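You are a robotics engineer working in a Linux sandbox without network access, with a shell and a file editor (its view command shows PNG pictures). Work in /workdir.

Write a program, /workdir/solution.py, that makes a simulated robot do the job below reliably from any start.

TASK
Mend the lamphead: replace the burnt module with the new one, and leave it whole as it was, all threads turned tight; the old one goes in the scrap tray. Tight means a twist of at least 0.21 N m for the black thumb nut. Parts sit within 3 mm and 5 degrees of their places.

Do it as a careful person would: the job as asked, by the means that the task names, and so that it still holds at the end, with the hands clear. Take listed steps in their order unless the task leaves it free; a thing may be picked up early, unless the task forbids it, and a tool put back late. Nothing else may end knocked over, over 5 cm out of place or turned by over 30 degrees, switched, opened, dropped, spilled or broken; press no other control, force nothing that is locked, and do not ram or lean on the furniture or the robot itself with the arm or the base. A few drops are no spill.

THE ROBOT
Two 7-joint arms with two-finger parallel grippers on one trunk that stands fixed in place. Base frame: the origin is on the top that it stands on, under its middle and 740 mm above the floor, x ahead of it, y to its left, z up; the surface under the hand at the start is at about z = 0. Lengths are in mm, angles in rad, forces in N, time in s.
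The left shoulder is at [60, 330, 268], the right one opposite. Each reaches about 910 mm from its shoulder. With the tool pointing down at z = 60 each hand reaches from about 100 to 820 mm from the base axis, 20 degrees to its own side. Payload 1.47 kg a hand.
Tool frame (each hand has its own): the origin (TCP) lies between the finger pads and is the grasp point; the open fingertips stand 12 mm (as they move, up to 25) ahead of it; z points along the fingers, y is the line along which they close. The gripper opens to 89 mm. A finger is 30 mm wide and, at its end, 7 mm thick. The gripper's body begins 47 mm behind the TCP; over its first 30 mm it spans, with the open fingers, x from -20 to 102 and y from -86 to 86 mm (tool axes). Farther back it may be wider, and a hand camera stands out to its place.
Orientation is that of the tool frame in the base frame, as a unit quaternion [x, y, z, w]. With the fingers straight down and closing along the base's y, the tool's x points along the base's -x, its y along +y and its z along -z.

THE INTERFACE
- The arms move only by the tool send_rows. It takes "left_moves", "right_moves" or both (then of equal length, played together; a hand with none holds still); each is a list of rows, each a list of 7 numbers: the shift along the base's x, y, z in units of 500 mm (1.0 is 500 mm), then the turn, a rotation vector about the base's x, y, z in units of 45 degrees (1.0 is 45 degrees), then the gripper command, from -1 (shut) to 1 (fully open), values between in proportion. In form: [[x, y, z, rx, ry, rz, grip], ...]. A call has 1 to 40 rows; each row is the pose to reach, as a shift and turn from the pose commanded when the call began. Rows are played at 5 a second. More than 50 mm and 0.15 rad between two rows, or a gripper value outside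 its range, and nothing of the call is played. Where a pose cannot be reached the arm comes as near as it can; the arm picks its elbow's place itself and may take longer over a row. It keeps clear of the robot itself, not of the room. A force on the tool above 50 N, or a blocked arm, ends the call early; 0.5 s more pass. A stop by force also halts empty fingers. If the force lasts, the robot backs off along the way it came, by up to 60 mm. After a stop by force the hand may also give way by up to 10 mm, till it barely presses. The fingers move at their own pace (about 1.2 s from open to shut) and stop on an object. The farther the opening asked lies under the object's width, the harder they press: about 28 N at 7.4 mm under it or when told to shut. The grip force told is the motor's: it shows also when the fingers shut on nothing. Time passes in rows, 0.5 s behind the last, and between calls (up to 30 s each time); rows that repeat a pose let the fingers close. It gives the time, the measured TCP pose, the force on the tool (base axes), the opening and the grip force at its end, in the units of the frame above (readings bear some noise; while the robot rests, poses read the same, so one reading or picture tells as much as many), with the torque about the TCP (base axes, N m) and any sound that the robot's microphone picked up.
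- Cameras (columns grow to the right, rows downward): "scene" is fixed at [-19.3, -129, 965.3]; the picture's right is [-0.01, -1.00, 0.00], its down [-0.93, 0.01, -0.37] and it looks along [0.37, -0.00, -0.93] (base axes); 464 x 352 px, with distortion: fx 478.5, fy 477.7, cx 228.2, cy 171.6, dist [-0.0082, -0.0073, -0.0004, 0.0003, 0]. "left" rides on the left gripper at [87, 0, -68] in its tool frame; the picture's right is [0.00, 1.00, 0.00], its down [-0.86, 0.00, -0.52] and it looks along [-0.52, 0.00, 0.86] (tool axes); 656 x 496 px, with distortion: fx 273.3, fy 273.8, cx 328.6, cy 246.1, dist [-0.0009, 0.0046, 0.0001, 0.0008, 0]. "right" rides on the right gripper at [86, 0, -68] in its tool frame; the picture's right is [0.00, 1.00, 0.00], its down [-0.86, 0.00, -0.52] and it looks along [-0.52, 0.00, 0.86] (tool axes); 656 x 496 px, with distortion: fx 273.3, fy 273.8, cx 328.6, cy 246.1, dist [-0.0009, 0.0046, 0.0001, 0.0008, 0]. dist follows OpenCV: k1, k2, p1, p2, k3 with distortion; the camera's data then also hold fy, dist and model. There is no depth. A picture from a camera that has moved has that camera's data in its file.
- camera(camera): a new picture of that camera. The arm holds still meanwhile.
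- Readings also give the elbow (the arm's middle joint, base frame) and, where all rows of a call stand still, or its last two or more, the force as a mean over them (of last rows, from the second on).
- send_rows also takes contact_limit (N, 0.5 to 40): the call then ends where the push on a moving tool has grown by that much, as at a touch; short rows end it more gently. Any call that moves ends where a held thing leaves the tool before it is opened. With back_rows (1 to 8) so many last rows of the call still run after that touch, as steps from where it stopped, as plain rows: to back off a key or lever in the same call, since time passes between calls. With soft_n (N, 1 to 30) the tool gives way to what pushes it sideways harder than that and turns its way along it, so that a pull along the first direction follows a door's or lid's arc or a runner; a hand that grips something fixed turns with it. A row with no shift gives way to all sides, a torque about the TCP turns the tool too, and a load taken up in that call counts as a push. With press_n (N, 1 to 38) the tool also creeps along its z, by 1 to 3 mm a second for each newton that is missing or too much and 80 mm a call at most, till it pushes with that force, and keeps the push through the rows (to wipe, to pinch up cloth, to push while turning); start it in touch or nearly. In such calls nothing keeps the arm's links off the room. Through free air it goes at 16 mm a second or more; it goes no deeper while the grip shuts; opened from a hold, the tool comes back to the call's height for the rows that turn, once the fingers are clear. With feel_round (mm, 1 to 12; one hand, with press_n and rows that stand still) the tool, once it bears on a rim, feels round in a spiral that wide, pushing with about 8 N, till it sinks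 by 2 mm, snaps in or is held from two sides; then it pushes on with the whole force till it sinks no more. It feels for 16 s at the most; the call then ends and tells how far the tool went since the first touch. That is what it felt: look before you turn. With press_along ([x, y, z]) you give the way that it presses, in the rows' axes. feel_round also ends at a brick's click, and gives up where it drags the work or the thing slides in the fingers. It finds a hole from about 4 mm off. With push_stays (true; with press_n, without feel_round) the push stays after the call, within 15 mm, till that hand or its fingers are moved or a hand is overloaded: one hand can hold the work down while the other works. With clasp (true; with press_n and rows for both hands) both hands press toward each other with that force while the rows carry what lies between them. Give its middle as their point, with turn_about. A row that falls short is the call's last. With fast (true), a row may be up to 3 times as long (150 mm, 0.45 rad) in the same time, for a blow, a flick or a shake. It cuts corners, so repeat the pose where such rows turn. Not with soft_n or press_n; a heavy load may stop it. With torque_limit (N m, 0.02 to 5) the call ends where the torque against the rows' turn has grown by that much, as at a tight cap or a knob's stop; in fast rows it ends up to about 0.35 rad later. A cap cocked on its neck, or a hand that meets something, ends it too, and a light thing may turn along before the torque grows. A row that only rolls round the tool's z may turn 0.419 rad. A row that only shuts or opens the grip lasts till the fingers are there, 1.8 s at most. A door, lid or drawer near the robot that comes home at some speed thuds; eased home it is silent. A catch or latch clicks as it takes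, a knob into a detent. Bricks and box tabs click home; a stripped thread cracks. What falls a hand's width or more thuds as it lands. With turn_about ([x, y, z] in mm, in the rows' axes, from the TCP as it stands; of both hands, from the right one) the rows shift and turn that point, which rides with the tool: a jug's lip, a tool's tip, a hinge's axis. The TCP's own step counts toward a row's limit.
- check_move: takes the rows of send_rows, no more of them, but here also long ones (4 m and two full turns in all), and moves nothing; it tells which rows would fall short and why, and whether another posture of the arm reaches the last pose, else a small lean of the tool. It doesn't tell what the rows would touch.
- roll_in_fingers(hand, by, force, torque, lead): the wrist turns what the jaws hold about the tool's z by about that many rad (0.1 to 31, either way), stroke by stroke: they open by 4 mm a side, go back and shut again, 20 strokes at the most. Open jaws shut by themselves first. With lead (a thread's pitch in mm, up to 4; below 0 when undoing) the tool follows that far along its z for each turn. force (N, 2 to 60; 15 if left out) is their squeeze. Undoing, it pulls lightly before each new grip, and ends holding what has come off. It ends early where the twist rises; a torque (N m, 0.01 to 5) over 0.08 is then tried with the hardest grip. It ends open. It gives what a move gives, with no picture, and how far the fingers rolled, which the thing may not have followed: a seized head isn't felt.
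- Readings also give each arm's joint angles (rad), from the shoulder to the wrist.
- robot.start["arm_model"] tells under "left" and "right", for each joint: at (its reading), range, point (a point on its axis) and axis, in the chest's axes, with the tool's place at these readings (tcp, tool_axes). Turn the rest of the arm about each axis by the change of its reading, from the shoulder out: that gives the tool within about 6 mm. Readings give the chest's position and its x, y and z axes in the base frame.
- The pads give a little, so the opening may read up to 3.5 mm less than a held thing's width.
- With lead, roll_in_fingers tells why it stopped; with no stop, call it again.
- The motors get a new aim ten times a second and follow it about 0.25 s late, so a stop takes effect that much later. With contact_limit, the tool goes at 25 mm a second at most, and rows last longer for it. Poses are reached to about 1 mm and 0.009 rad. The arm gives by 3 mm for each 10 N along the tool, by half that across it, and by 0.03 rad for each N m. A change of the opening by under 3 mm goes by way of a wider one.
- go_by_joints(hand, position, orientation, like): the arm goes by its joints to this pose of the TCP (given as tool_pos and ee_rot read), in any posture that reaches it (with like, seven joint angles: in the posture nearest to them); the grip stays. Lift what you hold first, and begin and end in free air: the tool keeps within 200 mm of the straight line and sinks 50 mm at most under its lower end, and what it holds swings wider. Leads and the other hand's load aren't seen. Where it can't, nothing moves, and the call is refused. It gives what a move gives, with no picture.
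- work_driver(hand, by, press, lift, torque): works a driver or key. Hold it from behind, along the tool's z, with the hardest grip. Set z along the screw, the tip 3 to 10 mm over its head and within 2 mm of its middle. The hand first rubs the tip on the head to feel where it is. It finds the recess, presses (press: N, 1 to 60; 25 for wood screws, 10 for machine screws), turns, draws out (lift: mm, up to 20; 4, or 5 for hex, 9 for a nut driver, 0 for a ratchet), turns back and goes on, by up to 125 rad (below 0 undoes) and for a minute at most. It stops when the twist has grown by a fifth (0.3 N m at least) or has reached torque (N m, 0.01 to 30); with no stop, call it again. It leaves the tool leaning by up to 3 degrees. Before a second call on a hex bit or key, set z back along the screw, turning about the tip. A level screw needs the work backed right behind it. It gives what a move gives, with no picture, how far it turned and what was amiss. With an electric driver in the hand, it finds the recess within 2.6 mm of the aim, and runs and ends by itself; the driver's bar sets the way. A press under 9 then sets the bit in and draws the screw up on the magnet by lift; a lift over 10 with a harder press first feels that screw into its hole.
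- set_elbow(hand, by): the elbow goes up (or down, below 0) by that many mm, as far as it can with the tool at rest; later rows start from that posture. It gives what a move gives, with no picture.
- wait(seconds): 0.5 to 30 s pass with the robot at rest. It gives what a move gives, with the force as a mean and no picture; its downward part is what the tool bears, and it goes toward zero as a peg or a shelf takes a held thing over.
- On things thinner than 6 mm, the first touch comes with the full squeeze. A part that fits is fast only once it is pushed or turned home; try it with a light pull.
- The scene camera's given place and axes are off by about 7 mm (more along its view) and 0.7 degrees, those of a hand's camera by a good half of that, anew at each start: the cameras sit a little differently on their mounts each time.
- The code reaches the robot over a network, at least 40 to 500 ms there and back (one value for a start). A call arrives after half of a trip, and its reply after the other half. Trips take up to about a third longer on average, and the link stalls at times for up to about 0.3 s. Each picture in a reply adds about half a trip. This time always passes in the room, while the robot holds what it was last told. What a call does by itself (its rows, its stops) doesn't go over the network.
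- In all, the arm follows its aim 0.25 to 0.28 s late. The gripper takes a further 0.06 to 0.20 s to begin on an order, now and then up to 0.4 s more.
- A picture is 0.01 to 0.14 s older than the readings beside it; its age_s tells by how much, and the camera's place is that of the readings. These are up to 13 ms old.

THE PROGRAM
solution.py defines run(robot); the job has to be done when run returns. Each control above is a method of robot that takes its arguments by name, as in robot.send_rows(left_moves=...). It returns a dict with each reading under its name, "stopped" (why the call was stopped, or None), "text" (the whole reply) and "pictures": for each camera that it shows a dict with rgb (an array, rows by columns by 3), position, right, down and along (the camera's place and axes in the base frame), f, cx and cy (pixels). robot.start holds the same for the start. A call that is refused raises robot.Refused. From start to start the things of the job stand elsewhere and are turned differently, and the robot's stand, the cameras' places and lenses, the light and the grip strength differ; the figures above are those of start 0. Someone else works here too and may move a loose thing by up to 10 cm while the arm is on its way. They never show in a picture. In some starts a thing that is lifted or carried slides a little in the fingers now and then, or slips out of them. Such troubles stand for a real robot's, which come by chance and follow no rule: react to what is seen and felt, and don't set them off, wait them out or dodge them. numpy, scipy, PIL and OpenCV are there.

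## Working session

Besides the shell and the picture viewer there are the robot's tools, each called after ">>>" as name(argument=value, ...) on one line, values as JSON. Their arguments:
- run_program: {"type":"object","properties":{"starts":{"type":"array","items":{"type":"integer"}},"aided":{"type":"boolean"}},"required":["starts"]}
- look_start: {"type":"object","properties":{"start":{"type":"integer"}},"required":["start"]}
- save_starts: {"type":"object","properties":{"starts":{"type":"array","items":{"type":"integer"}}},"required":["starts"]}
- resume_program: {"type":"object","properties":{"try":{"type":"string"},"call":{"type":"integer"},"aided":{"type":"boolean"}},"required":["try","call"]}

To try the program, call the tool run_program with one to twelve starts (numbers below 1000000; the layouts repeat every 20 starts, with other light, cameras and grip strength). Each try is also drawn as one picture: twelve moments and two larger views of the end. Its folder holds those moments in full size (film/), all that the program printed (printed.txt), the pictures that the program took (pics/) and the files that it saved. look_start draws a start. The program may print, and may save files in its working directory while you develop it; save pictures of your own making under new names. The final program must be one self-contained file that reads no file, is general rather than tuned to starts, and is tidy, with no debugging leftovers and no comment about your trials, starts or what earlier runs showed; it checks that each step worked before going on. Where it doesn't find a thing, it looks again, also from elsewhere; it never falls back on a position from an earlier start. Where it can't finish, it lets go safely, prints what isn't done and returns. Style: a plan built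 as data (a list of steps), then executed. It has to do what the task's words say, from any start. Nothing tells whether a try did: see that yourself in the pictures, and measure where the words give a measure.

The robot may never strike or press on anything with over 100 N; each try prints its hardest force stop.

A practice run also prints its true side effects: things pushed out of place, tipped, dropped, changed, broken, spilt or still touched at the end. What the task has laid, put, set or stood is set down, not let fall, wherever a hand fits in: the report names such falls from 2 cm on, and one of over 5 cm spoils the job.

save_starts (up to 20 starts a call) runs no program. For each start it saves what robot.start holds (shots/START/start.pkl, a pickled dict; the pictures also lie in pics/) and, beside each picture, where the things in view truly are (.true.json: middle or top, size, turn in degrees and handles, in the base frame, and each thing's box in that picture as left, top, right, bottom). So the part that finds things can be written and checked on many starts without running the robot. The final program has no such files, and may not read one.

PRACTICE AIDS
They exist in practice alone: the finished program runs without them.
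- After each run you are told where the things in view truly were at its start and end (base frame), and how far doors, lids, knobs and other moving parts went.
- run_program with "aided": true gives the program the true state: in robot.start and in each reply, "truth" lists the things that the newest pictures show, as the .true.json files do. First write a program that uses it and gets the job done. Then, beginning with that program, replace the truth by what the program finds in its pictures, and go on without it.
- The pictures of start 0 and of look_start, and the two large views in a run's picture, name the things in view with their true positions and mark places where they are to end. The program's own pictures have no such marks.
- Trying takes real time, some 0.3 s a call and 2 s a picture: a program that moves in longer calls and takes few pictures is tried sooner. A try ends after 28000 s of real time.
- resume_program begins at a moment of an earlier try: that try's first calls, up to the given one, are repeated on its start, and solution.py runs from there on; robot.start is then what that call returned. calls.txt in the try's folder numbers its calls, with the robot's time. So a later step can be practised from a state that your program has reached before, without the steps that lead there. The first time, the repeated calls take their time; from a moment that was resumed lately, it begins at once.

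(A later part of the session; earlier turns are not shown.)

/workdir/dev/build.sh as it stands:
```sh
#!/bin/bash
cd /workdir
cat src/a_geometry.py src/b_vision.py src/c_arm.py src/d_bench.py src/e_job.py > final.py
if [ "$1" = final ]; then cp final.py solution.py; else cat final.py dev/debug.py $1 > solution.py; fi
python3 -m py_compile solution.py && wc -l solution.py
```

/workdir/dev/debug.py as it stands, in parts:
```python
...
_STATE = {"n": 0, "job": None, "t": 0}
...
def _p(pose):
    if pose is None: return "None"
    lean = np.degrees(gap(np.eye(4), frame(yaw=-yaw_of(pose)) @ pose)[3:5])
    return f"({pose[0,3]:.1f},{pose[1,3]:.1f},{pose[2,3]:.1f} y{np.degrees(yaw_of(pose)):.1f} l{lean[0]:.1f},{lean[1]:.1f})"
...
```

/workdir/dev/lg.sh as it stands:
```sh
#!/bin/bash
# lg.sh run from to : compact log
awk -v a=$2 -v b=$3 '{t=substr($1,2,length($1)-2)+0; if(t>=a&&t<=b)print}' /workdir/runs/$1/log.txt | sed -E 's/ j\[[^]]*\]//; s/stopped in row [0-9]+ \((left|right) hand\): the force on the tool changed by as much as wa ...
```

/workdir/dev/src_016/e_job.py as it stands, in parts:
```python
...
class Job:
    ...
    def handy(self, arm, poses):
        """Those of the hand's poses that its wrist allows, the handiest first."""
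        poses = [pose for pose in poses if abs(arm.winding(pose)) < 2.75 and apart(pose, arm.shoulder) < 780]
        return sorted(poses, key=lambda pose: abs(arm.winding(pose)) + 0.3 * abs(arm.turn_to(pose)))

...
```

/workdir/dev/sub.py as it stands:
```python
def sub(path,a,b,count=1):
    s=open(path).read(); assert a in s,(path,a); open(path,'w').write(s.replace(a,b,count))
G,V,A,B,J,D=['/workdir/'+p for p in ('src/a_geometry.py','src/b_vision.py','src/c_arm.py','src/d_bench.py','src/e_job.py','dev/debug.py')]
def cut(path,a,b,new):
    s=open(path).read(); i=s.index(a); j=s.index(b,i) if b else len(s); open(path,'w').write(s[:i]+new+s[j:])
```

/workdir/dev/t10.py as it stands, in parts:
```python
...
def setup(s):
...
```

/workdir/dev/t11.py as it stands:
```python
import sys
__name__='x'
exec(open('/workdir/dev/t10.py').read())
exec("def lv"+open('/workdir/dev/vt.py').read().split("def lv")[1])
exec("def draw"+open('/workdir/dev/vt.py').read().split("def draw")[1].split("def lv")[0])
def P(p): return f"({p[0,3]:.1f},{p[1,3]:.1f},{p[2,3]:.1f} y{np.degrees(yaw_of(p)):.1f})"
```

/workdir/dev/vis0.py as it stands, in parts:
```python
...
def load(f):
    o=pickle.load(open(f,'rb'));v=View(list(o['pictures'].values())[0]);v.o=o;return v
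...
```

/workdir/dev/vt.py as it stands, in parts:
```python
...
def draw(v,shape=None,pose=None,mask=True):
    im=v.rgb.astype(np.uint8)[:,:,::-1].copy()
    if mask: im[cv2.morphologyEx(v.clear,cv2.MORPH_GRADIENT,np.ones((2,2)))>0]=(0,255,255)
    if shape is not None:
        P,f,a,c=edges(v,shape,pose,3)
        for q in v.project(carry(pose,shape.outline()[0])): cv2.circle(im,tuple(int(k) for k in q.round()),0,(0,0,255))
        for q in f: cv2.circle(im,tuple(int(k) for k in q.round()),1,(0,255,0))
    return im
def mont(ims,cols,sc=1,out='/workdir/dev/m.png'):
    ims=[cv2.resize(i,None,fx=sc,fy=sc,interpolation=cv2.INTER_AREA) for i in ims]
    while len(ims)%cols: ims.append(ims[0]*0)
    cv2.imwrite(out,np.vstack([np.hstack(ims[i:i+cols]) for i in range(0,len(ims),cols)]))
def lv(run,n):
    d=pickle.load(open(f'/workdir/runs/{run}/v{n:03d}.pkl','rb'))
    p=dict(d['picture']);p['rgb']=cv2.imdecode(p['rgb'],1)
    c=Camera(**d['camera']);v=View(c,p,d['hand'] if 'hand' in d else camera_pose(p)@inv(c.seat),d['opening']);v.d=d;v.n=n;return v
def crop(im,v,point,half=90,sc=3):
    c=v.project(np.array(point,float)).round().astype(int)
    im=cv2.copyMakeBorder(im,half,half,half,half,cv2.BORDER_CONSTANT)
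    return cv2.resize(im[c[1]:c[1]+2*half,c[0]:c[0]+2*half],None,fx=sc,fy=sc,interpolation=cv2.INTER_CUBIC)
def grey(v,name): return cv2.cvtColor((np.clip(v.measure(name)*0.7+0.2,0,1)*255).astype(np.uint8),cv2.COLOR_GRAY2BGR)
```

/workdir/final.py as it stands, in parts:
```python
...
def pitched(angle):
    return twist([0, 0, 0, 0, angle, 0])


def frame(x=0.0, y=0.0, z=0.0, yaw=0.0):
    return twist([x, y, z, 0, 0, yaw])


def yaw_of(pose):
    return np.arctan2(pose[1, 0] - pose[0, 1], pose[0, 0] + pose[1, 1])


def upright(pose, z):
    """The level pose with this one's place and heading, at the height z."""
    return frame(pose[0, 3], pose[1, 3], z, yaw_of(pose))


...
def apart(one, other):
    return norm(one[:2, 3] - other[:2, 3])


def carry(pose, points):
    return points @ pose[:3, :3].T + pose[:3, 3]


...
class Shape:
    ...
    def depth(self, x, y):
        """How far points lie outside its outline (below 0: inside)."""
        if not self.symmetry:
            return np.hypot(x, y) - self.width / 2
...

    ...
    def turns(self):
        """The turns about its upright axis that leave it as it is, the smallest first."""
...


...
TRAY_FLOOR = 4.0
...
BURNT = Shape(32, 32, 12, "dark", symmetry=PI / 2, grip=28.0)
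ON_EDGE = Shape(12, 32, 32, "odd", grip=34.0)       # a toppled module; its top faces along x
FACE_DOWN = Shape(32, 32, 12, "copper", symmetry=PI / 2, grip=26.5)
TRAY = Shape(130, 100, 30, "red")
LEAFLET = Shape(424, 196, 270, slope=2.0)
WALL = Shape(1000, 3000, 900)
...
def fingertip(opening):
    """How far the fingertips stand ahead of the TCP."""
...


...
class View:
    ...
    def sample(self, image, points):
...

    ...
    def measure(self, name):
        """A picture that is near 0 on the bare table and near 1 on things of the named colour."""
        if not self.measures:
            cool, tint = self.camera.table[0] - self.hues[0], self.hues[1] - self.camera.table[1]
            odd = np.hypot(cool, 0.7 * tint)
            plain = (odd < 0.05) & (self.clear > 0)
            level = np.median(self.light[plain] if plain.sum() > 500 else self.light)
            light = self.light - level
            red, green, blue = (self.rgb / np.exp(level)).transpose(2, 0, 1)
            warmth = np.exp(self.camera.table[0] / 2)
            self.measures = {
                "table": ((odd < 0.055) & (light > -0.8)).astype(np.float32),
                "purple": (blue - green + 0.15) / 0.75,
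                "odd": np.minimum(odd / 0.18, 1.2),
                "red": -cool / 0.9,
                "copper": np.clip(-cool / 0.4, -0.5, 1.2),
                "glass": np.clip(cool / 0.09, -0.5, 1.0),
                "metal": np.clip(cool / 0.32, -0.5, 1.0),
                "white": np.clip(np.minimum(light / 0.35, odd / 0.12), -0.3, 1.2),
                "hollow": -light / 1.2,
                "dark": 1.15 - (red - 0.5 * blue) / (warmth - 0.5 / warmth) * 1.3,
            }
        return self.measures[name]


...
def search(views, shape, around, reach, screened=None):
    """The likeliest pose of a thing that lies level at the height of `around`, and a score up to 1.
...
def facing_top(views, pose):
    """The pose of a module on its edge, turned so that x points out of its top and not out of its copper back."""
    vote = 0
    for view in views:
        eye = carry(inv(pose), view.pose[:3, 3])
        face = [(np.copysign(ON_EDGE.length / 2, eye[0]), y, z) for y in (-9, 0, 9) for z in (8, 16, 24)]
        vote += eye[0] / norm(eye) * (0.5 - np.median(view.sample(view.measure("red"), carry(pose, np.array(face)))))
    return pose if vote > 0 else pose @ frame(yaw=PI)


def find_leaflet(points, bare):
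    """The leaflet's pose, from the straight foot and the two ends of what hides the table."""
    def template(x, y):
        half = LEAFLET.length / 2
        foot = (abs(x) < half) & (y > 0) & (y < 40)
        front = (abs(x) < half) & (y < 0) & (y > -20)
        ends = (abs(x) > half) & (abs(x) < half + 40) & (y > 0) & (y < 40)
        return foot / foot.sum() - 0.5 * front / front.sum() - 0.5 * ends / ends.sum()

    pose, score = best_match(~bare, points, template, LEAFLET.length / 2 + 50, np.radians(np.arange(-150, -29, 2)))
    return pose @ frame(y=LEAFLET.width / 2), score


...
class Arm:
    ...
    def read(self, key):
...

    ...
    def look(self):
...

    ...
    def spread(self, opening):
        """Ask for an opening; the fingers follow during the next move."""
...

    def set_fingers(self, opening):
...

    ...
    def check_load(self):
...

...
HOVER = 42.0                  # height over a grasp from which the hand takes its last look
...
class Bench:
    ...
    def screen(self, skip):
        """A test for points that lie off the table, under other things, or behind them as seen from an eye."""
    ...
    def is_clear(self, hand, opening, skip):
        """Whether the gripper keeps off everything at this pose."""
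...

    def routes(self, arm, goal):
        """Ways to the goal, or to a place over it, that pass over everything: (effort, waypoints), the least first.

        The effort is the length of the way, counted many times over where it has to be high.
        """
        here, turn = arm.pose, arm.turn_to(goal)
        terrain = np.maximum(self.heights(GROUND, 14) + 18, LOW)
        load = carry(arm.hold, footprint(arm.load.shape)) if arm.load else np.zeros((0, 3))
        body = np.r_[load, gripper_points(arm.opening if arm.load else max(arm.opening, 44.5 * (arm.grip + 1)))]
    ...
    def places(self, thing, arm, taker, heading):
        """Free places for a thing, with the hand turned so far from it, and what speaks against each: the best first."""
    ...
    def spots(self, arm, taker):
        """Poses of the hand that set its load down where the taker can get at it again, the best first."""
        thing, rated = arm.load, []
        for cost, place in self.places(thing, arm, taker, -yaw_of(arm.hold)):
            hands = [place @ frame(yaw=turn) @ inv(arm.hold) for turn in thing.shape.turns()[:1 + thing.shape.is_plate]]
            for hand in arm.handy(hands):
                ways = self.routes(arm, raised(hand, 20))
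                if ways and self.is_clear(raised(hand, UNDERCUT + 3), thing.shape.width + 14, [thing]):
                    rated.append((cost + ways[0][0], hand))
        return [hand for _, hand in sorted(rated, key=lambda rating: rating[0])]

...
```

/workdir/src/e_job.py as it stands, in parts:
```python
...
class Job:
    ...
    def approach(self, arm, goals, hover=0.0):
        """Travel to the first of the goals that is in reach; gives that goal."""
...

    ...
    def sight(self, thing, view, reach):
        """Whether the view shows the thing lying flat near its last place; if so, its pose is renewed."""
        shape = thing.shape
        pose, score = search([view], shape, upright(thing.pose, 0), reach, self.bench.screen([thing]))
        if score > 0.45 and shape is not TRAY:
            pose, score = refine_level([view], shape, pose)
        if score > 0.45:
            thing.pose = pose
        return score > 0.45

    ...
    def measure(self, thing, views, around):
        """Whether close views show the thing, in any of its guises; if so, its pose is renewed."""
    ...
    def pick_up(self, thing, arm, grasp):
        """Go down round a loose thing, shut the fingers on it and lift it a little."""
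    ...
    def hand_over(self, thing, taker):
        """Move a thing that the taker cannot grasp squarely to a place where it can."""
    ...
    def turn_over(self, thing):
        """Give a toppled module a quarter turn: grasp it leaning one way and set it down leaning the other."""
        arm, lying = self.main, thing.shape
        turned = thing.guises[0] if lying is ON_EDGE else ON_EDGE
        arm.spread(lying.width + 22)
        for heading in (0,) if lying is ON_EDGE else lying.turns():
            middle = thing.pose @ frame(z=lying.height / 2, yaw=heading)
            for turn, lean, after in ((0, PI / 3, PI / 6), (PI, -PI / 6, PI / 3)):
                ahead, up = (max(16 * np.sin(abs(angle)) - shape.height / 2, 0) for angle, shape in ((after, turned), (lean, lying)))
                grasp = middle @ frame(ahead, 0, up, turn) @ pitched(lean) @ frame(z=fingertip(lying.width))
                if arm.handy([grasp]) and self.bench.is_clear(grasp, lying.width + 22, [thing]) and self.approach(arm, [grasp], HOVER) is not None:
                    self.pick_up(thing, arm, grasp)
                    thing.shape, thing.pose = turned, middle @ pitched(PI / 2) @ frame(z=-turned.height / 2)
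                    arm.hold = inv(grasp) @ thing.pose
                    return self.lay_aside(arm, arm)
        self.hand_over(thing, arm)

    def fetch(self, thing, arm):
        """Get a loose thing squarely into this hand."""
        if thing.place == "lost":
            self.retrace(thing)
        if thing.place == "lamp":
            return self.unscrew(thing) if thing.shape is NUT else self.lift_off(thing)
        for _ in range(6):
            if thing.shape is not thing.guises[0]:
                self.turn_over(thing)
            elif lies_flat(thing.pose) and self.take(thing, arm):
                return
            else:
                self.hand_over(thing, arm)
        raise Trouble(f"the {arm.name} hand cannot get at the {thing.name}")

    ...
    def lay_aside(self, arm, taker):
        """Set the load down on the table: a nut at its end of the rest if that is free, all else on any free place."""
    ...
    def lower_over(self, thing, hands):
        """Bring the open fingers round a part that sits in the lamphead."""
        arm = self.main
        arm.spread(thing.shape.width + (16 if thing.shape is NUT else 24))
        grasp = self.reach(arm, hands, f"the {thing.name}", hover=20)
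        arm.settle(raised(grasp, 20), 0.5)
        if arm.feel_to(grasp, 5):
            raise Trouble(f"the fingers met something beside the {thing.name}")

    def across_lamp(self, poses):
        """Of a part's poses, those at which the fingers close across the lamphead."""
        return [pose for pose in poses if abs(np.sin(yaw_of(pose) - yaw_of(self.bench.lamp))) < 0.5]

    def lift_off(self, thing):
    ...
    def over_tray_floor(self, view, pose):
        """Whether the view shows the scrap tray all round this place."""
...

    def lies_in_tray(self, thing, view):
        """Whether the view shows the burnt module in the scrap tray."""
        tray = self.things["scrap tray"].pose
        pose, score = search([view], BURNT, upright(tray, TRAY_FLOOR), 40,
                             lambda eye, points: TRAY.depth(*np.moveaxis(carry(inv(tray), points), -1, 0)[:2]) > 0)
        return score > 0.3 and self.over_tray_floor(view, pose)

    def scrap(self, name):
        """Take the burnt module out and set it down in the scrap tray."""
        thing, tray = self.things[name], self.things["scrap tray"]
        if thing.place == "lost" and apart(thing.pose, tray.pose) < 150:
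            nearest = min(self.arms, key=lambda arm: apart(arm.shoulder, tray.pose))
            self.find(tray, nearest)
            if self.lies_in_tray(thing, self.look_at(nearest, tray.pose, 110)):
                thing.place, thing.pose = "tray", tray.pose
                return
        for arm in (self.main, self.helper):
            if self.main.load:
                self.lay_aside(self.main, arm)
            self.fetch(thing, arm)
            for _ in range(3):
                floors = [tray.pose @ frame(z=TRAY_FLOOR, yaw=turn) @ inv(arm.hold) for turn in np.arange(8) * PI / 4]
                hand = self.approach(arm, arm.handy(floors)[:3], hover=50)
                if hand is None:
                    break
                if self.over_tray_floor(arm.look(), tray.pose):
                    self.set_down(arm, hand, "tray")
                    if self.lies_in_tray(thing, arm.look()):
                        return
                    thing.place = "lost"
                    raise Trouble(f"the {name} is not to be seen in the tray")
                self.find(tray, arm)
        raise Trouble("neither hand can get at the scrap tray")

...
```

```bash
cd /workdir; cat > /tmp/e8.py <<'E'
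exec(open('/workdir/dev/sub.py').read())
sub(V if False else G,'''                "red": -cool / 0.9,
''','''                "red": np.minimum(-cool / 0.7, tint),
                "not red": 1 - tint,
''') if '"red": -cool' in open(G).read() else sub(V,'''                "red": -cool / 0.9,
''','''                "red": np.minimum(-cool / 0.7, tint),
                "not red": 1 - tint,
''')
sub(V,'''for y in (-9, 0, 9) for z in (8, 16, 24)]
        vote += eye[0] / norm(eye) * (0.5 - np.median(view.sample(view.measure("red"), carry(pose, np.array(face)))))''',
'''for y in (-13, 0, 13) for z in (3, 16, 29)]
        vote += eye[0] / norm(eye) * (0.5 - np.median(view.sample(view.measure("copper"), carry(pose, np.array(face)))))''')
sub(V,'''    return pose @ frame(y=LEAFLET.width / 2), score''','''    return pose @ frame(y=LEAFLET.width / 2 - 8), score''')
sub(G,'''TRAY = Shape(130, 100, 30, "red")
''','''SCRAPPED = Shape(32, 32, 12, "not red", symmetry=PI / 2)
TRAY = Shape(130, 100, 30, "red")
''')
sub(J,'''        pose, score = search([view], shape, upright(thing.pose, 0), reach, self.bench.screen([thing]))
        if score > 0.45 and shape is not TRAY:
''','''        pose, score = upright(thing.pose, 0), 1.0
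        if shape is not ON_EDGE:
            pose, score = search([view], shape, pose, reach, self.bench.screen([thing]))
        if score > 0.45:
''')
sub(J,'''    def lies_in_tray(self, thing, view):
        """Whether the view shows the burnt module in the scrap tray."""
        tray = self.things["scrap tray"].pose
        pose, score = search([view], BURNT, upright''','''    def lies_in_tray(self, view):
        """Whether the view shows the burnt module in the scrap tray."""
        tray = self.things["scrap tray"].pose
        pose, score = search([view], SCRAPPED, upright''')
sub(J,'self.lies_in_tray(thing, self.look_at','self.lies_in_tray(self.look_at')
sub(J,'self.lies_in_tray(thing, arm.look())','self.lies_in_tray(arm.look())')
cut(J,'''        arm, lying = self.main, thing.shape
''','''    def fetch(''','''        arm = self.main
        arm.spread(thing.shape.width + 22)
        for grasp, shape, pose in self.bench.tippings(arm, thing, thing.pose):
            if self.approach(arm, [grasp], HOVER) is not None:
                self.pick_up(thing, arm, grasp)
                thing.shape, arm.hold = shape, inv(grasp) @ pose
                arm.check_load()
                return self.lay_aside(arm, arm)
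        self.hand_over(thing, arm)

''')
sub(B,'''    def routes(self, arm, goal):''','''    def tippings(self, arm, thing, pose):
        """Leaned grasps that can give a toppled module a quarter turn, with the shape and pose that it then counts as having."""
        lying = thing.shape
        turned = thing.guises[0] if lying is ON_EDGE else ON_EDGE
        for heading in (0,) if lying is ON_EDGE else lying.turns():
            middle = pose @ frame(z=lying.height / 2, yaw=heading)
            for turn, lean, after in ((0, PI / 3, PI / 6), (PI, -PI / 6, PI / 3)):
                ahead, up = (max(17 * np.sin(abs(angle)) - shape.height / 2, 0) for angle, shape in ((after, turned), (lean, lying)))
                grasp = middle @ frame(ahead, 0, up, turn) @ pitched(lean) @ frame(z=fingertip(lying.width))
                if arm.handy([grasp]) and self.is_clear(grasp, lying.width + 22, [thing]):
                    yield grasp, turned, middle @ pitched(PI / 2) @ frame(z=-turned.height / 2)

    def routes(self, arm, goal):''')
sub(B,'''        for cost, place in self.places(thing, arm, taker, -yaw_of(arm.hold)):
''','''        for cost, place in self.places(thing, arm, taker, -yaw_of(arm.hold)):
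            if thing.shape is not thing.guises[0] and not any(self.tippings(taker, thing, place)):
                cost += 1000
''')
E
python3 /tmp/e8.py; dev/build.sh; grep -n "self.sight(" src/e_job.py; cat > /tmp/a.py <<'E'
exec(open('/workdir/dev/t11.py').read())
import re
for s in (1,4,13,14):
    run='018_start%d'%s
    n=int(re.findall(r'lies_in_tray . burnt module view(\d+)',open(f'/workdir/runs/{run}/log.txt').read())[0])
    j,b,a=setup(s); tray=j.things['scrap tray'].pose
    for k in (n-1,n):
        v=lv(run,k)
        pose, score = search([v], SCRAPPED, upright(tray, TRAY_FLOOR), 40, lambda eye, points: TRAY.depth(*np.moveaxis(carry(inv(tray), points), -1, 0)[:2]) > 0)
        print(s,k,P(pose),round(score,2),j.over_tray_floor(v,pose),j.lies_in_tray(v))
    V=[lv(run,k) for k in range(1,9)]
    for v in V:
        v.camera.table=lv(run,9).camera.table
    p,sc=search(V,TRAY,frame(350,0,0,-PI/2),620,b.screen([j.things['scrap tray']])); print('  tray',P(p),sc,P(tray))
    print('  ',[l for l in open(f'/workdir/runs/{run}/log.txt') if 'search . red' in l][0][:140])
j,b,a=setup(9);t=j.things['new module'];t.shape=ON_EDGE
for n in (38,43):
    t.pose=frame(303,58,0,-1.55);print(j.sight(t,lv('019_start9',n),60),P(t.pose))
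for ns in ((40,41,42),(26,27,28),(30,31,32)):
    V=[lv('019_start9',n) for n in ns]; print(j.measure(t,V,frame(298,60 if ns[0]==40 else -3)),P(t.pose))
E
python3 /tmp/a.py
```

```text
1532 solution.py
166:            if lies_flat(expected) and not self.sight(thing, arm.look(), 110):
239:        if not self.sight(thing, arm.look(), 60):
247:            if nut.place == "lost" or not self.sight(nut, view, 110):
1 30 (317.4,189.4,4.0 y-82.1) 0.46 False False
1 31 (317.4,219.4,4.0 y-82.1) 0.98 True True
  tray (317.0,222.0,0.0 y-87.4) 0.7602435 (320.0,220.0,0.0 y-90.0)
   [71] search . red (350.0,0.0,0.0 y-90.0 l0.0,0.0) 620 . -> [(317.0,225.0,0.0 y-87.4 l0.0,0.0) 0.75] 

4 29 (391.4,37.4,4.0 y-121.8) 0.59 False False
4 30 (421.4,67.4,4.0 y-135.0) 0.98 True True
  tray (422.0,69.0,0.0 y-92.2) 0.8177895 (420.0,70.0,0.0 y-90.0)
   [78] search . red (350.0,0.0,0.0 y-90.0 l0.0,0.0) 620 . -> [(422.0,69.0,0.0 y-92.2 l0.0,0.0) 0.77] 

13 29 (391.4,87.4,4.0 y-95.3) 0.5 False False
13 30 (421.4,117.4,4.0 y-135.0) 0.97 True True
  tray (422.0,120.0,0.0 y-87.4) 0.8228316 (420.0,120.0,0.0 y-90.0)
   [70] search . red (350.0,0.0,0.0 y-90.0 l0.0,0.0) 620 . -> [(422.0,120.0,0.0 y-87.4 l0.0,0.0) 0.77] 

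14 29 (339.4,89.4,4.0 y-121.8) 0.58 False False
14 30 (367.4,117.4,4.0 y-135.0) 0.99 True True
  tray (368.0,123.0,0.0 y-87.4) 0.86846143 (370.0,120.0,0.0 y-90.0)
   [67] search . red (350.0,0.0,0.0 y-90.0 l0.0,0.0) 620 . -> [(368.0,120.0,0.0 y-87.4 l0.0,0.0) 0.83] 

True (300.9,59.8,0.0 y-90.7)
True (301.3,59.6,0.0 y-90.5)
True (301.1,59.4,0.0 y-90.5)
True (301.1,-1.0,0.0 y-30.4)
True (300.9,-1.0,0.0 y-30.4)
```

```bash
cd /workdir; for s in 1 4 10 11 13 14 15 16 17 18; do echo -n "$s: "; grep "check_hold" runs/018_start$s/log.txt | sed -E 's/.*-> (.)[a-z]+ +hold\([^,]*,[^,]*,([^ ]*) .*/\1\2/; s/^T-//' | tr '\n' ' '; echo; done; grep -c "no way" runs/018_start*/log.txt | tr '\n' ' '
```

```text
1: 15.6 12.0 11.5 28.7 28.7 29.1 23.3 23.5 12.8 13.2 23.4 23.3 11.9 12.0 22.6 22.7 22.7 15.8 15.8 15.7 27.0 27.3 26.6 26.7 
4: 15.1 12.7 13.8 28.5 29.1 23.2 23.1 13.4 12.8 23.9 23.3 12.9 12.8 22.6 22.6 14.7 25.2 27.6 27.8 27.8 28.0 
10: 13.2 13.5 13.1 27.8 28.2 23.8 23.1 12.2 12.2 23.4 20.9 21.1 24.7 24.2 13.2 13.2 22.5 28.7 13.0 17.3 27.5 27.2 27.0 27.3 
11: 15.3 12.6 13.3 28.5 27.7 28.0 24.3 24.4 12.8 13.1 23.6 23.1 13.2 13.0 22.4 22.4 16.1 16.0 27.1 27.0 27.8 27.9 
13: 13.8 13.2 13.3 27.1 27.1 23.7 23.1 13.8 13.8 23.8 23.6 13.1 13.1 22.9 23.1 11.7 11.8 26.8 26.7 27.8 28.1 
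14: 18.5 13.3 13.1 28.5 28.8 23.4 27.3 14.7 14.9 23.5 27.8 12.9 12.9 22.2 22.0 12.7 12.7 12.9 27.7 27.7 27.8 27.9 
15: 12.9 12.2 14.3 27.9 28.1 24.0 24.1 13.1 13.2 23.4 23.1 12.9 13.4 22.2 22.2 12.8 12.9 26.9 26.7 27.7 27.8 
16: 12.8 13.4 14.2 28.6 28.8 23.4 22.0 12.8 12.8 23.0 23.0 13.0 12.9 22.3 22.1 13.2 13.2 27.3 27.4 27.2 27.3 
17: 14.0 13.5 13.6 27.5 27.6 23.8 23.7 12.9 12.8 23.3 23.9 14.3 13.7 22.7 22.7 13.2 13.3 27.7 27.9 27.5 27.6 
18: 14.7 12.8 13.6 28.5 28.8 23.5 22.3 13.2 13.5 23.5 21.8 12.5 12.7 22.5 22.5 14.5 13.6 13.5 13.5 27.4 27.4 27.2 27.3 
runs/018_start1/log.txt:19 runs/018_start10/log.txt:0 runs/018_start11/log.txt:0 runs/018_start13/log.txt:0 runs/018_start14/log.txt:0 runs/018_start15/log.txt:0 runs/018_start16/log.txt:0 runs/018_start17/log.txt:0 runs/018_start18/log.txt:0 runs/018_start4/log.txt:0 
```

```bash
cd /workdir; cat > dev/x_drop.py <<'E'

_go = Arm.go
_COUNT = {}
_DROPS = {("first nut", 2), ("burnt module", 1), ("new module", 1)}
def _drop_go(self, *waypoints, **manner):
    if self.load and len(waypoints) > 4 and apart(waypoints[0], waypoints[-1]) > 40:
        k = _COUNT[self.load.name] = _COUNT.get(self.load.name, 0) + 1
        if (self.load.name, k) in _DROPS:
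            rng = np.random.default_rng(int(abs(self.pose[0, 3]) * 1000))
            n = int(rng.uniform(0.15, 1.0) * len(waypoints))
            _go(self, *waypoints[:n + 1], **manner)
            print(f"[{_STATE['t']:.0f}] DROP", self.load.name, _p(self.pose @ self.hold))
            self.set_fingers(self.opening + 8); self.set_fingers(0); self.check_load()
    _go(self, *waypoints, **manner)
Arm.go = _drop_go
E
dev/build.sh dev/x_drop.py
```

```text
1547 solution.py
```

>>> run_program(starts=[0,2,3,5,7,9,12,19], aided=true)

```text
start 0: the program ran to its end; ended at 1125 s after 426 calls; force stops 1, the hardest at 50 N; side effects: none; picture: runs/020_start0/film.png
truly, at the start (base frame, mm): module middle [300.0, -156.0, 51.0], turned -90.0 degrees; module middle [300.0, -200.0, 51.0], turned -90.0 degrees; module middle [430.0, -311.0, 6.0], turned -161.0 degrees; reflector block middle [300.0, -200.0, 64.0], turned -90.0 degrees; lens plate middle [300.0, -200.0, 77.0], turned -90.0 degrees; lamp hood middle [300.0, -200.0, 84.0], turned -90.0 degrees; black thumb nut middle [300.0, -120.0, 99.0], turned -90.0 degrees; black thumb nut middle [300.0, -280.0, 99.0], turned -90.0 degrees; burnt module middle [300.0, -244.0, 51.0], turned -90.0 degrees; scrap top [420.0, 70.0, 4.0], turned -90.0 degrees; scrap tray middle [420.0, 70.0, 15.0], turned -90.0 degrees; lamphead leaflet middle [616.0, -259.0, 133.0], turned -93.0 degrees
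truly, at the end (base frame, mm): module middle [300.0, -156.0, 51.0], turned -90.0 degrees; module middle [300.0, -200.0, 51.0], turned -90.0 degrees; module middle [430.0, -311.0, 6.0], turned -161.0 degrees; reflector block middle [303.0, -500.0, 6.0], turned -60.0 degrees; lens plate middle [400.0, -459.0, 7.0], turned -60.0 degrees; lamp hood middle [179.0, -61.0, 6.0], turned -90.0 degrees; black thumb nut middle [420.0, -60.0, 9.0], turned 76.0 degrees; black thumb nut middle [420.0, -220.0, 9.0], turned 105.0 degrees; burnt module middle [368.0, -184.0, 6.0], turned -93.0 degrees; scrap top [420.0, 70.0, 4.0], turned -90.0 degrees; strap clamp middle [379.0, 745.0, 5.0], turned 0.0 degrees; brass thumb nut middle [280.0, 790.0, 9.0], turned -90.0 degrees; strap clamp middle [379.0, 800.0, 5.0], turned 0.0 degrees
[659] DROP burnt module (362.0,-183.5,75.1 y-90.6 l-0.1,0.4)
[662] put the burnt module in the scrap tray: the burnt module slipped out of the fingers
[755] put the burnt module in the scrap tray: the fingers shut to 0 mm, not on the burnt module
Not done: put the burnt module in the scrap tray; set the new module in; put the reflector back; put the lens plate back; put the hood back; screw the first nut on; screw the second nut on; check that the first nut is tight; check that the second nut is tight; look the lamphead over; move the hands clear

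start 2: the program ran to its end; ended at 1031 s after 343 calls; force stops 0; side effects: none; picture: runs/020_start2/film.png
truly, at the start (base frame, mm): module middle [250.0, 144.0, 51.0], turned -90.0 degrees; module middle [250.0, 100.0, 51.0], turned -90.0 degrees; module middle [352.0, -165.0, 6.0], turned 109.0 degrees; reflector block middle [250.0, 100.0, 64.0], turned -90.0 degrees; lens plate middle [250.0, 100.0, 77.0], turned -90.0 degrees; lamp hood middle [250.0, 100.0, 84.0], turned -90.0 degrees; black thumb nut middle [250.0, 180.0, 99.0], turned -90.0 degrees; black thumb nut middle [250.0, 20.0, 99.0], turned -90.0 degrees; burnt module middle [250.0, 56.0, 51.0], turned -90.0 degrees; scrap top [366.0, 32.0, 4.0], turned -112.0 degrees; lamphead leaflet middle [570.0, 45.0, 133.0], turned -94.0 degrees; scrap tray middle [366.0, 32.0, 15.0], turned -112.0 degrees
truly, at the end (base frame, mm): module middle [250.0, 144.0, 51.0], turned -90.0 degrees; module middle [250.0, 100.0, 51.0], turned -90.0 degrees; module middle [333.0, -86.0, 18.0], turned 101.0 degrees; reflector block middle [260.0, -121.0, 6.0], turned -150.0 degrees; lens plate middle [321.0, 480.0, 7.0], turned -120.0 degrees; lamp hood middle [480.0, 479.0, 6.0], turned -90.0 degrees; black thumb nut middle [381.0, 180.0, 9.0], turned 105.0 degrees; black thumb nut middle [379.0, 339.0, 9.0], turned 140.0 degrees; burnt module middle [345.0, 33.0, 10.0], turned -119.0 degrees; scrap top [366.0, 32.0, 4.0], turned -112.0 degrees
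[692] DROP burnt module (345.9,37.9,52.8 y-75.5 l-0.0,0.0)
[696] put the burnt module in the scrap tray: the burnt module slipped out of the fingers
[751] DROP new module (335.0,-85.5,44.9 y-76.8 l0.1,0.1)
[754] set the new module in: the new module slipped out of the fingers
[811] set the new module in: the new module is nowhere to be seen
Not done: set the new module in; put the reflector back; put the lens plate back; put the hood back; screw the first nut on; screw the second nut on; check that the first nut is tight; check that the second nut is tight; look the lamphead over; move the hands clear

start 3: the program ran to its end; ended at 953 s after 352 calls; force stops 0; side effects: none; picture: runs/020_start3/film.png
truly, at the start (base frame, mm): module middle [300.0, 94.0, 51.0], turned -90.0 degrees; module middle [300.0, 50.0, 51.0], turned -90.0 degrees; module middle [240.0, -145.0, 6.0], turned 31.0 degrees; reflector block middle [300.0, 50.0, 64.0], turned -90.0 degrees; lens plate middle [300.0, 50.0, 77.0], turned -90.0 degrees; lamp hood middle [300.0, 50.0, 84.0], turned -90.0 degrees; black thumb nut middle [300.0, 130.0, 99.0], turned -90.0 degrees; black thumb nut middle [300.0, -30.0, 99.0], turned -90.0 degrees; burnt module middle [300.0, 6.0, 51.0], turned -90.0 degrees; scrap top [403.0, 12.0, 4.0], turned 96.0 degrees; lamphead leaflet middle [579.0, 64.0, 133.0], turned -90.0 degrees; scrap tray middle [403.0, 12.0, 15.0], turned 96.0 degrees
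truly, at the end (base frame, mm): module middle [300.0, 94.0, 51.0], turned -90.0 degrees; module middle [300.0, 50.0, 51.0], turned -90.0 degrees; module middle [399.0, 140.0, 6.0], turned 90.0 degrees; reflector block middle [300.0, 501.0, 6.0], turned -120.0 degrees; lens plate middle [340.0, -180.0, 7.0], turned -150.0 degrees; lamp hood middle [379.0, 321.0, 6.0], turned -90.0 degrees; black thumb nut middle [179.0, -40.0, 9.0], turned 74.0 degrees; black thumb nut middle [180.0, 121.0, 9.0], turned -98.0 degrees; burnt module middle [392.0, 24.0, 10.0], turned -70.0 degrees; scrap top [403.0, 12.0, 4.0], turned 96.0 degrees
[680] DROP burnt module (376.8,10.2,72.1 y-67.3 l0.3,-0.2)
[683] put the burnt module in the scrap tray: the burnt module slipped out of the fingers
[734] DROP new module (200.2,-97.6,36.7 y-76.1 l-0.2,0.2)
[737] set the new module in: the new module slipped out of the fingers
[790] set the new module in: the new module has slid in the fingers
[899] set the new module in: the new module does not go down into its nest
[930] set the new module in: the new module has slid in the fingers
Not done: set the new module in; put the reflector back; put the lens plate back; put the hood back; screw the first nut on; screw the second nut on; check that the first nut is tight; check that the second nut is tight; look the lamphead over; move the hands clear

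start 5: the program ran to its end; ended at 1427 s after 520 calls; force stops 0; side effects: none; picture: runs/020_start5/film.png
truly, at the start (base frame, mm): module middle [200.0, -106.0, 51.0], turned -90.0 degrees; module middle [200.0, -150.0, 51.0], turned -90.0 degrees; module middle [260.0, -400.0, 6.0], turned 8.0 degrees; reflector block middle [200.0, -150.0, 64.0], turned -90.0 degrees; lens plate middle [200.0, -150.0, 77.0], turned -90.0 degrees; lamp hood middle [200.0, -150.0, 84.0], turned -90.0 degrees; black thumb nut middle [200.0, -70.0, 99.0], turned -90.0 degrees; black thumb nut middle [200.0, -230.0, 99.0], turned -90.0 degrees; burnt module middle [200.0, -194.0, 51.0], turned -90.0 degrees; scrap top [320.0, 120.0, 4.0], turned -90.0 degrees; lamphead leaflet middle [485.0, -228.0, 133.0], turned -85.0 degrees; scrap tray middle [320.0, 120.0, 15.0], turned -90.0 degrees
truly, at the end (base frame, mm): module middle [200.0, -106.0, 51.0], turned -90.0 degrees; module middle [200.0, -150.0, 51.0], turned -90.0 degrees; module middle [260.0, -400.0, 6.0], turned 8.0 degrees; reflector block middle [321.0, -260.0, 6.0], turned -90.0 degrees; lens plate middle [141.0, -620.0, 7.0], turned 120.0 degrees; lamp hood middle [359.0, -540.0, 6.0], turned -60.0 degrees; black thumb nut middle [280.0, -629.0, 9.0], turned -33.0 degrees; black thumb nut middle [200.0, -491.0, 9.0], turned -164.0 degrees; burnt module middle [347.0, -15.0, 6.0], turned -99.0 degrees; scrap top [320.0, 120.0, 4.0], turned -90.0 degrees
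[714] DROP burnt module (336.0,-11.8,53.6 y-101.6 l-0.1,0.1)
[718] put the burnt module in the scrap tray: the burnt module slipped out of the fingers
[861] put the burnt module in the scrap tray: the burnt module is nowhere to be seen
Not done: put the burnt module in the scrap tray; set the new module in; put the reflector back; put the lens plate back; put the hood back; screw the first nut on; screw the second nut on; check that the first nut is tight; check that the second nut is tight; look the lamphead over; move the hands clear

start 7: the program ran to its end; ended at 1246 s after 428 calls; force stops 0; side effects: none; picture: runs/020_start7/film.png
truly, at the start (base frame, mm): module middle [200.0, -6.0, 51.0], turned -90.0 degrees; module middle [200.0, -50.0, 51.0], turned -90.0 degrees; module middle [260.0, -264.0, 6.0], turned -67.0 degrees; reflector block middle [200.0, -50.0, 64.0], turned -90.0 degrees; lens plate middle [200.0, -50.0, 77.0], turned -90.0 degrees; lamp hood middle [200.0, -50.0, 84.0], turned -90.0 degrees; black thumb nut middle [200.0, 30.0, 99.0], turned -90.0 degrees; black thumb nut middle [200.0, -130.0, 99.0], turned -90.0 degrees; burnt module middle [200.0, -94.0, 51.0], turned -90.0 degrees; scrap top [320.0, 220.0, 4.0], turned -90.0 degrees; lamphead leaflet middle [499.0, -95.0, 133.0], turned -77.0 degrees; scrap tray middle [320.0, 220.0, 15.0], turned -90.0 degrees
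truly, at the end (base frame, mm): module middle [200.0, -6.0, 51.0], turned -90.0 degrees; module middle [200.0, -50.0, 51.0], turned -90.0 degrees; module middle [260.0, -264.0, 6.0], turned -67.0 degrees; reflector block middle [261.0, -540.0, 6.0], turned -89.0 degrees; lens plate middle [440.0, -580.0, 7.0], turned -150.0 degrees; lamp hood middle [359.0, -381.0, 6.0], turned -90.0 degrees; black thumb nut middle [320.0, -39.0, 9.0], turned -75.0 degrees; black thumb nut middle [321.0, -200.0, 9.0], turned 69.0 degrees; burnt module middle [252.0, -53.0, 11.0], turned -90.0 degrees; scrap top [320.0, 220.0, 4.0], turned -90.0 degrees
[721] DROP burnt module (247.1,-54.1,75.3 y-90.0 l-0.0,-0.2)
[725] put the burnt module in the scrap tray: the burnt module slipped out of the fingers
[824] put the burnt module in the scrap tray: the fingers shut to 0 mm, not on the burnt module
Not done: put the burnt module in the scrap tray; set the new module in; put the reflector back; put the lens plate back; put the hood back; screw the first nut on; screw the second nut on; check that the first nut is tight; check that the second nut is tight; look the lamphead over; move the hands clear

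start 9: the program ran to its end; ended at 1320 s after 416 calls; force stops 0; side effects: none; picture: runs/020_start9/film.png
truly, at the start (base frame, mm): module middle [300.0, -156.0, 51.0], turned -90.0 degrees; module middle [300.0, -200.0, 51.0], turned -90.0 degrees; module middle [149.0, -214.0, 6.0], turned -124.0 degrees; reflector block middle [300.0, -200.0, 64.0], turned -90.0 degrees; lens plate middle [300.0, -200.0, 77.0], turned -90.0 degrees; lamp hood middle [300.0, -200.0, 84.0], turned -90.0 degrees; black thumb nut middle [300.0, -120.0, 99.0], turned -90.0 degrees; black thumb nut middle [300.0, -280.0, 99.0], turned -90.0 degrees; burnt module middle [300.0, -244.0, 51.0], turned -90.0 degrees; scrap top [420.0, 70.0, 4.0], turned -90.0 degrees; lamphead leaflet middle [556.0, -304.0, 133.0], turned -86.0 degrees; scrap tray middle [420.0, 70.0, 15.0], turned -90.0 degrees
truly, at the end (base frame, mm): module middle [300.0, -156.0, 51.0], turned -90.0 degrees; module middle [300.0, -200.0, 51.0], turned -90.0 degrees; module middle [149.0, -214.0, 6.0], turned -124.0 degrees; reflector block middle [239.0, 102.0, 6.0], turned -30.0 degrees; lens plate middle [220.0, -581.0, 7.0], turned -90.0 degrees; lamp hood middle [379.0, -460.0, 6.0], turned -90.0 degrees; black thumb nut middle [181.0, 20.0, 9.0], turned 108.0 degrees; black thumb nut middle [181.0, -140.0, 9.0], turned 135.0 degrees; burnt module middle [373.0, -168.0, 6.0], turned -96.0 degrees; scrap top [420.0, 70.0, 4.0], turned -90.0 degrees; strap clamp middle [379.0, 745.0, 5.0], turned 0.0 degrees; brass thumb nut middle [280.0, 790.0, 9.0], turned -90.0 degrees; strap clamp middle [379.0, 800.0, 5.0], turned 0.0 degrees
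[740] DROP burnt module (363.7,-169.6,75.8 y-100.6 l-0.1,-0.0)
[744] put the burnt module in the scrap tray: the burnt module slipped out of the fingers
[856] put the burnt module in the scrap tray: the fingers shut to 0 mm, not on the burnt module
Not done: put the burnt module in the scrap tray; set the new module in; put the reflector back; put the lens plate back; put the hood back; screw the first nut on; screw the second nut on; check that the first nut is tight; check that the second nut is tight; look the lamphead over; move the hands clear

start 12: the program ran to its end; ended at 1454 s after 499 calls; force stops 0; side effects: none; picture: runs/020_start12/film.png
truly, at the start (base frame, mm): module middle [300.0, -56.0, 51.0], turned -90.0 degrees; module middle [300.0, -100.0, 51.0], turned -90.0 degrees; module middle [446.0, -295.0, 6.0], turned 158.0 degrees; reflector block middle [300.0, -100.0, 64.0], turned -90.0 degrees; lens plate middle [300.0, -100.0, 77.0], turned -90.0 degrees; lamp hood middle [300.0, -100.0, 84.0], turned -90.0 degrees; black thumb nut middle [300.0, -20.0, 99.0], turned -90.0 degrees; black thumb nut middle [300.0, -180.0, 99.0], turned -90.0 degrees; burnt module middle [300.0, -144.0, 51.0], turned -90.0 degrees; scrap top [420.0, 170.0, 4.0], turned -90.0 degrees; lamphead leaflet middle [605.0, -175.0, 133.0], turned -83.0 degrees; scrap tray middle [420.0, 170.0, 15.0], turned -90.0 degrees
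truly, at the end (base frame, mm): module middle [300.0, -56.0, 51.0], turned -90.0 degrees; module middle [300.0, -100.0, 51.0], turned -90.0 degrees; module middle [446.0, -295.0, 6.0], turned 158.0 degrees; reflector block middle [240.0, 100.0, 6.0], turned 180.0 degrees; lens plate middle [359.0, -358.0, 7.0], turned -59.0 degrees; lamp hood middle [419.0, -121.0, 6.0], turned -90.0 degrees; black thumb nut middle [181.0, 20.0, 9.0], turned -77.0 degrees; black thumb nut middle [180.0, -140.0, 9.0], turned 113.0 degrees; burnt module middle [438.0, 79.0, 6.0], turned -108.0 degrees; scrap top [420.0, 170.0, 4.0], turned -90.0 degrees
[701] DROP burnt module (440.0,78.1,54.7 y-110.6 l0.1,0.2)
[705] put the burnt module in the scrap tray: the burnt module slipped out of the fingers
[858] put the burnt module in the scrap tray: the burnt module is nowhere to be seen
Not done: put the burnt module in the scrap tray; set the new module in; put the reflector back; put the lens plate back; put the hood back; screw the first nut on; screw the second nut on; check that the first nut is tight; check that the second nut is tight; look the lamphead over; move the hands clear

start 19: the program ran to its end; ended at 1557 s after 504 calls; force stops 0; side effects: none; picture: runs/020_start19/film.png
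truly, at the start (base frame, mm): module middle [300.0, -206.0, 51.0], turned -90.0 degrees; module middle [300.0, -250.0, 51.0], turned -90.0 degrees; module middle [422.0, -394.0, 6.0], turned -142.0 degrees; reflector block middle [300.0, -250.0, 64.0], turned -90.0 degrees; lens plate middle [300.0, -250.0, 77.0], turned -90.0 degrees; lamp hood middle [300.0, -250.0, 84.0], turned -90.0 degrees; black thumb nut middle [300.0, -170.0, 99.0], turned -90.0 degrees; black thumb nut middle [300.0, -330.0, 99.0], turned -90.0 degrees; burnt module middle [300.0, -294.0, 51.0], turned -90.0 degrees; scrap top [420.0, 20.0, 4.0], turned -90.0 degrees; scrap tray middle [420.0, 20.0, 15.0], turned -90.0 degrees; lamphead leaflet middle [629.0, -327.0, 133.0], turned -84.0 degrees
truly, at the end (base frame, mm): module middle [300.0, -206.0, 51.0], turned -90.0 degrees; module middle [300.0, -250.0, 51.0], turned -90.0 degrees; module middle [300.0, -294.0, 51.0], turned -1.0 degrees; reflector block middle [301.0, -250.0, 64.0], turned -90.0 degrees; lens plate middle [300.0, -250.0, 77.0], turned -90.0 degrees; lamp hood middle [300.0, -250.0, 84.0], turned -90.0 degrees; black thumb nut middle [300.0, -170.0, 99.0], turned 48.0 degrees; black thumb nut middle [300.0, -330.0, 99.0], turned 45.0 degrees; burnt module middle [430.0, -5.0, 10.0], turned -128.0 degrees; scrap top [420.0, 20.0, 4.0], turned -90.0 degrees; strap clamp middle [379.0, 695.0, 5.0], turned 0.0 degrees
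[664] DROP burnt module (430.5,-6.1,53.3 y-124.5 l0.2,0.1)
[668] put the burnt module in the scrap tray: the burnt module slipped out of the fingers
[746] DROP new module (307.8,-282.0,75.9 y-89.8 l-0.2,-0.3)
[749] set the new module in: the new module slipped out of the fingers
[1083] DROP first nut (372.9,-149.8,108.2 y-167.6 l-0.0,-0.0)
[1087] screw the first nut on: the first nut slipped out of the fingers
Done: the lamphead is mended, both nuts are tight and the burnt module is in the scrap tray.
```

```bash
cd /workdir; dev/lg.sh 020_start5 718 790 200 | grep -v "move\|set_f" | cut -c1-190 | head -24; dev/lg.sh 020_start0 662 1125 200 | grep -n "force on the tool\|!!!!" | head; grep -n "STOP" runs/020_start0/log.txt | grep -v "changed by as much" | cut -c1-330 | tail -4; cat > /tmp/a.py <<'E'
exec(open('/workdir/dev/t11.py').read())
import re
ims=[]
for s,t0 in ((0,662),(5,718),(7,725),(9,744),(12,705)):
    run=f'020_start{s}'
    ns=[int(m[2]) for m in re.finditer(r'\[(\d+)\] look \w+ (\d+)',open(f'/workdir/runs/{run}/log.txt').read()) if int(m[1])>t0]
    for n in ns:
        v=lv(run,n); T=[x for x in v.d['truth'] if 'burnt' in x['name']]
        if T and v.sample(v.clear,np.array([T[0]['centre']]))[0]>0.9: break
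    c=T[0]['centre']; print(s,n,c,T[0]['tilt'])
    ims.append([crop(x,v,c,50,2.4) for x in (draw(v),grey(v,'dark'),grey(v,'hollow'),grey(v,'copper'))])
mont([i[k] for k in range(4) for i in ims],5,1)
E
python3 /tmp/a.py
```

```text
[718] !!!!! put the burnt module in the scrap tray the burnt module slipped out of the fingers
[718]    slip at (336,-12.4,82.6 y-101.6 l-0.1,-0.1) 0.1 None []
[718]    lost burnt module (336,-12,53.6 y-101.6 l-0.1,0.1)
[718] ===== free the hands
[722] ===== put the burnt module in the scrap tray
[741] look 29 (315.6,148.4,169.4 y100.6 l-0.1,-0.2) scrap tray[320, 120, 15]y-90.0t0
[741] search [view29] red (320,123,0.0 y-87.4) 130 . -> [(320,127,0.0 y-89.6) 0.91] 
[748] look 30 (344.4,131.7,149.8 y11.6 l0.3,0.2) scrap tray[320, 120, 15]y-90.0t0
[761] look 31 (307.3,104.1,149.8 y-120.2 l-0.3,0.0) burnt module[347, -15, 6]y-99.0t0 scrap tray[320, 120, 15]y-90.0t0
[768] look 32 (300.5,145.4,151.1 y136.0 l0.2,0.2) scrap tray[320, 120, 15]y-90.0t0
[768] search [view30 view31 view32] red (320,127,0.0 y-89.6) 10 . -> [(316,123,0.0 y-91.8) 0.71] 
[768] measure . scrap tray [view30 view31 view32] (320,127,0.0 y-89.6) -> True (316,123,0.0 y-91.8)red
[770] look 33 (297.3,139.2,110.3 y134.8 l0.2,-0.2) scrap tray[320, 120, 15]y-90.0t0
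[770] lies_in_tray . view33 -> False 
[787] look 34 (332,13.3,169.8 y97.7 l-0.2,0.1) burnt module[347, -15, 6]y-99.0t0 scrap tray[320, 120, 15]y-90.0t0
[787] search [view34] dark (336,-12,0.0 y-101.6) 130 . -> [(349.4,-18.6,0.0 y-106.9) 0.51] 
2:[662] !!!!! put the burnt module in the scrap tray the burnt module slipped out of the fingers
43:[755] !!!!! put the burnt module in the scrap tray the fingers shut to 0 mm, not on the burnt module
81:[845] !!!!! put the burnt module in the scrap tray the fingers shut to 0 mm, not on the burnt module
118:[934] !!!!! put the burnt module in the scrap tray the fingers shut to 0 mm, not on the burnt module
157:[1023] !!!!! put the burnt module in the scrap tray the fingers shut to 0 mm, not on the burnt module
196:[1113] !!!!! put the burnt module in the scrap tray the fingers shut to 0 mm, not on the burnt module
60:[324] roll right -31 -> [6.28 it has come off its thread and is still held]  @(300.1,-120.4,130.9 y62.3 l0.0,0.3) op28.7 F[-0.4, 0.5, 0.7] j[1.7, -0.6, -1.0, 2.7, -0.6, 1.0, -3.0] STOP it has come off its thread and is still held
78:[526] roll right -31 -> [6.28 it has come off its thread and is still held]  @(299.7,-280.2,129.0 y42.5 l-0.0,0.5) op28.7 F[1.0, 0.0, -0.1] j[1.1, -1.1, -0.9, 2.9, -0.8, 1.2, -3.0] STOP it has come off its thread and is still held
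142:[634] move right (299.9,-500.1,18.0 y-60.0 l0.4,-0.3) -> stopped in row 12 (right hand): the force on the tool passed its limit at 50 N (the readings are from after the stop); the commanded pose is now the measured one  @(300.6,-501.0,23.7 y-60.0 l0.4,-0.2) op43.6 F[-1.0, -0.7, -0.2] j[0.3, -0.2, -1.0, 2.9, -0.4, 0.4, -2.5] 
0 29 [368.0, -184.0, 6.0] 0
5 30 [347.0, -15.0, 6.0] 0
7 30 [252.0, -53.0, 11.0] 23
9 29 [373.0, -168.0, 6.0] 0
12 29 [438.0, 79.0, 6.0] 0
```

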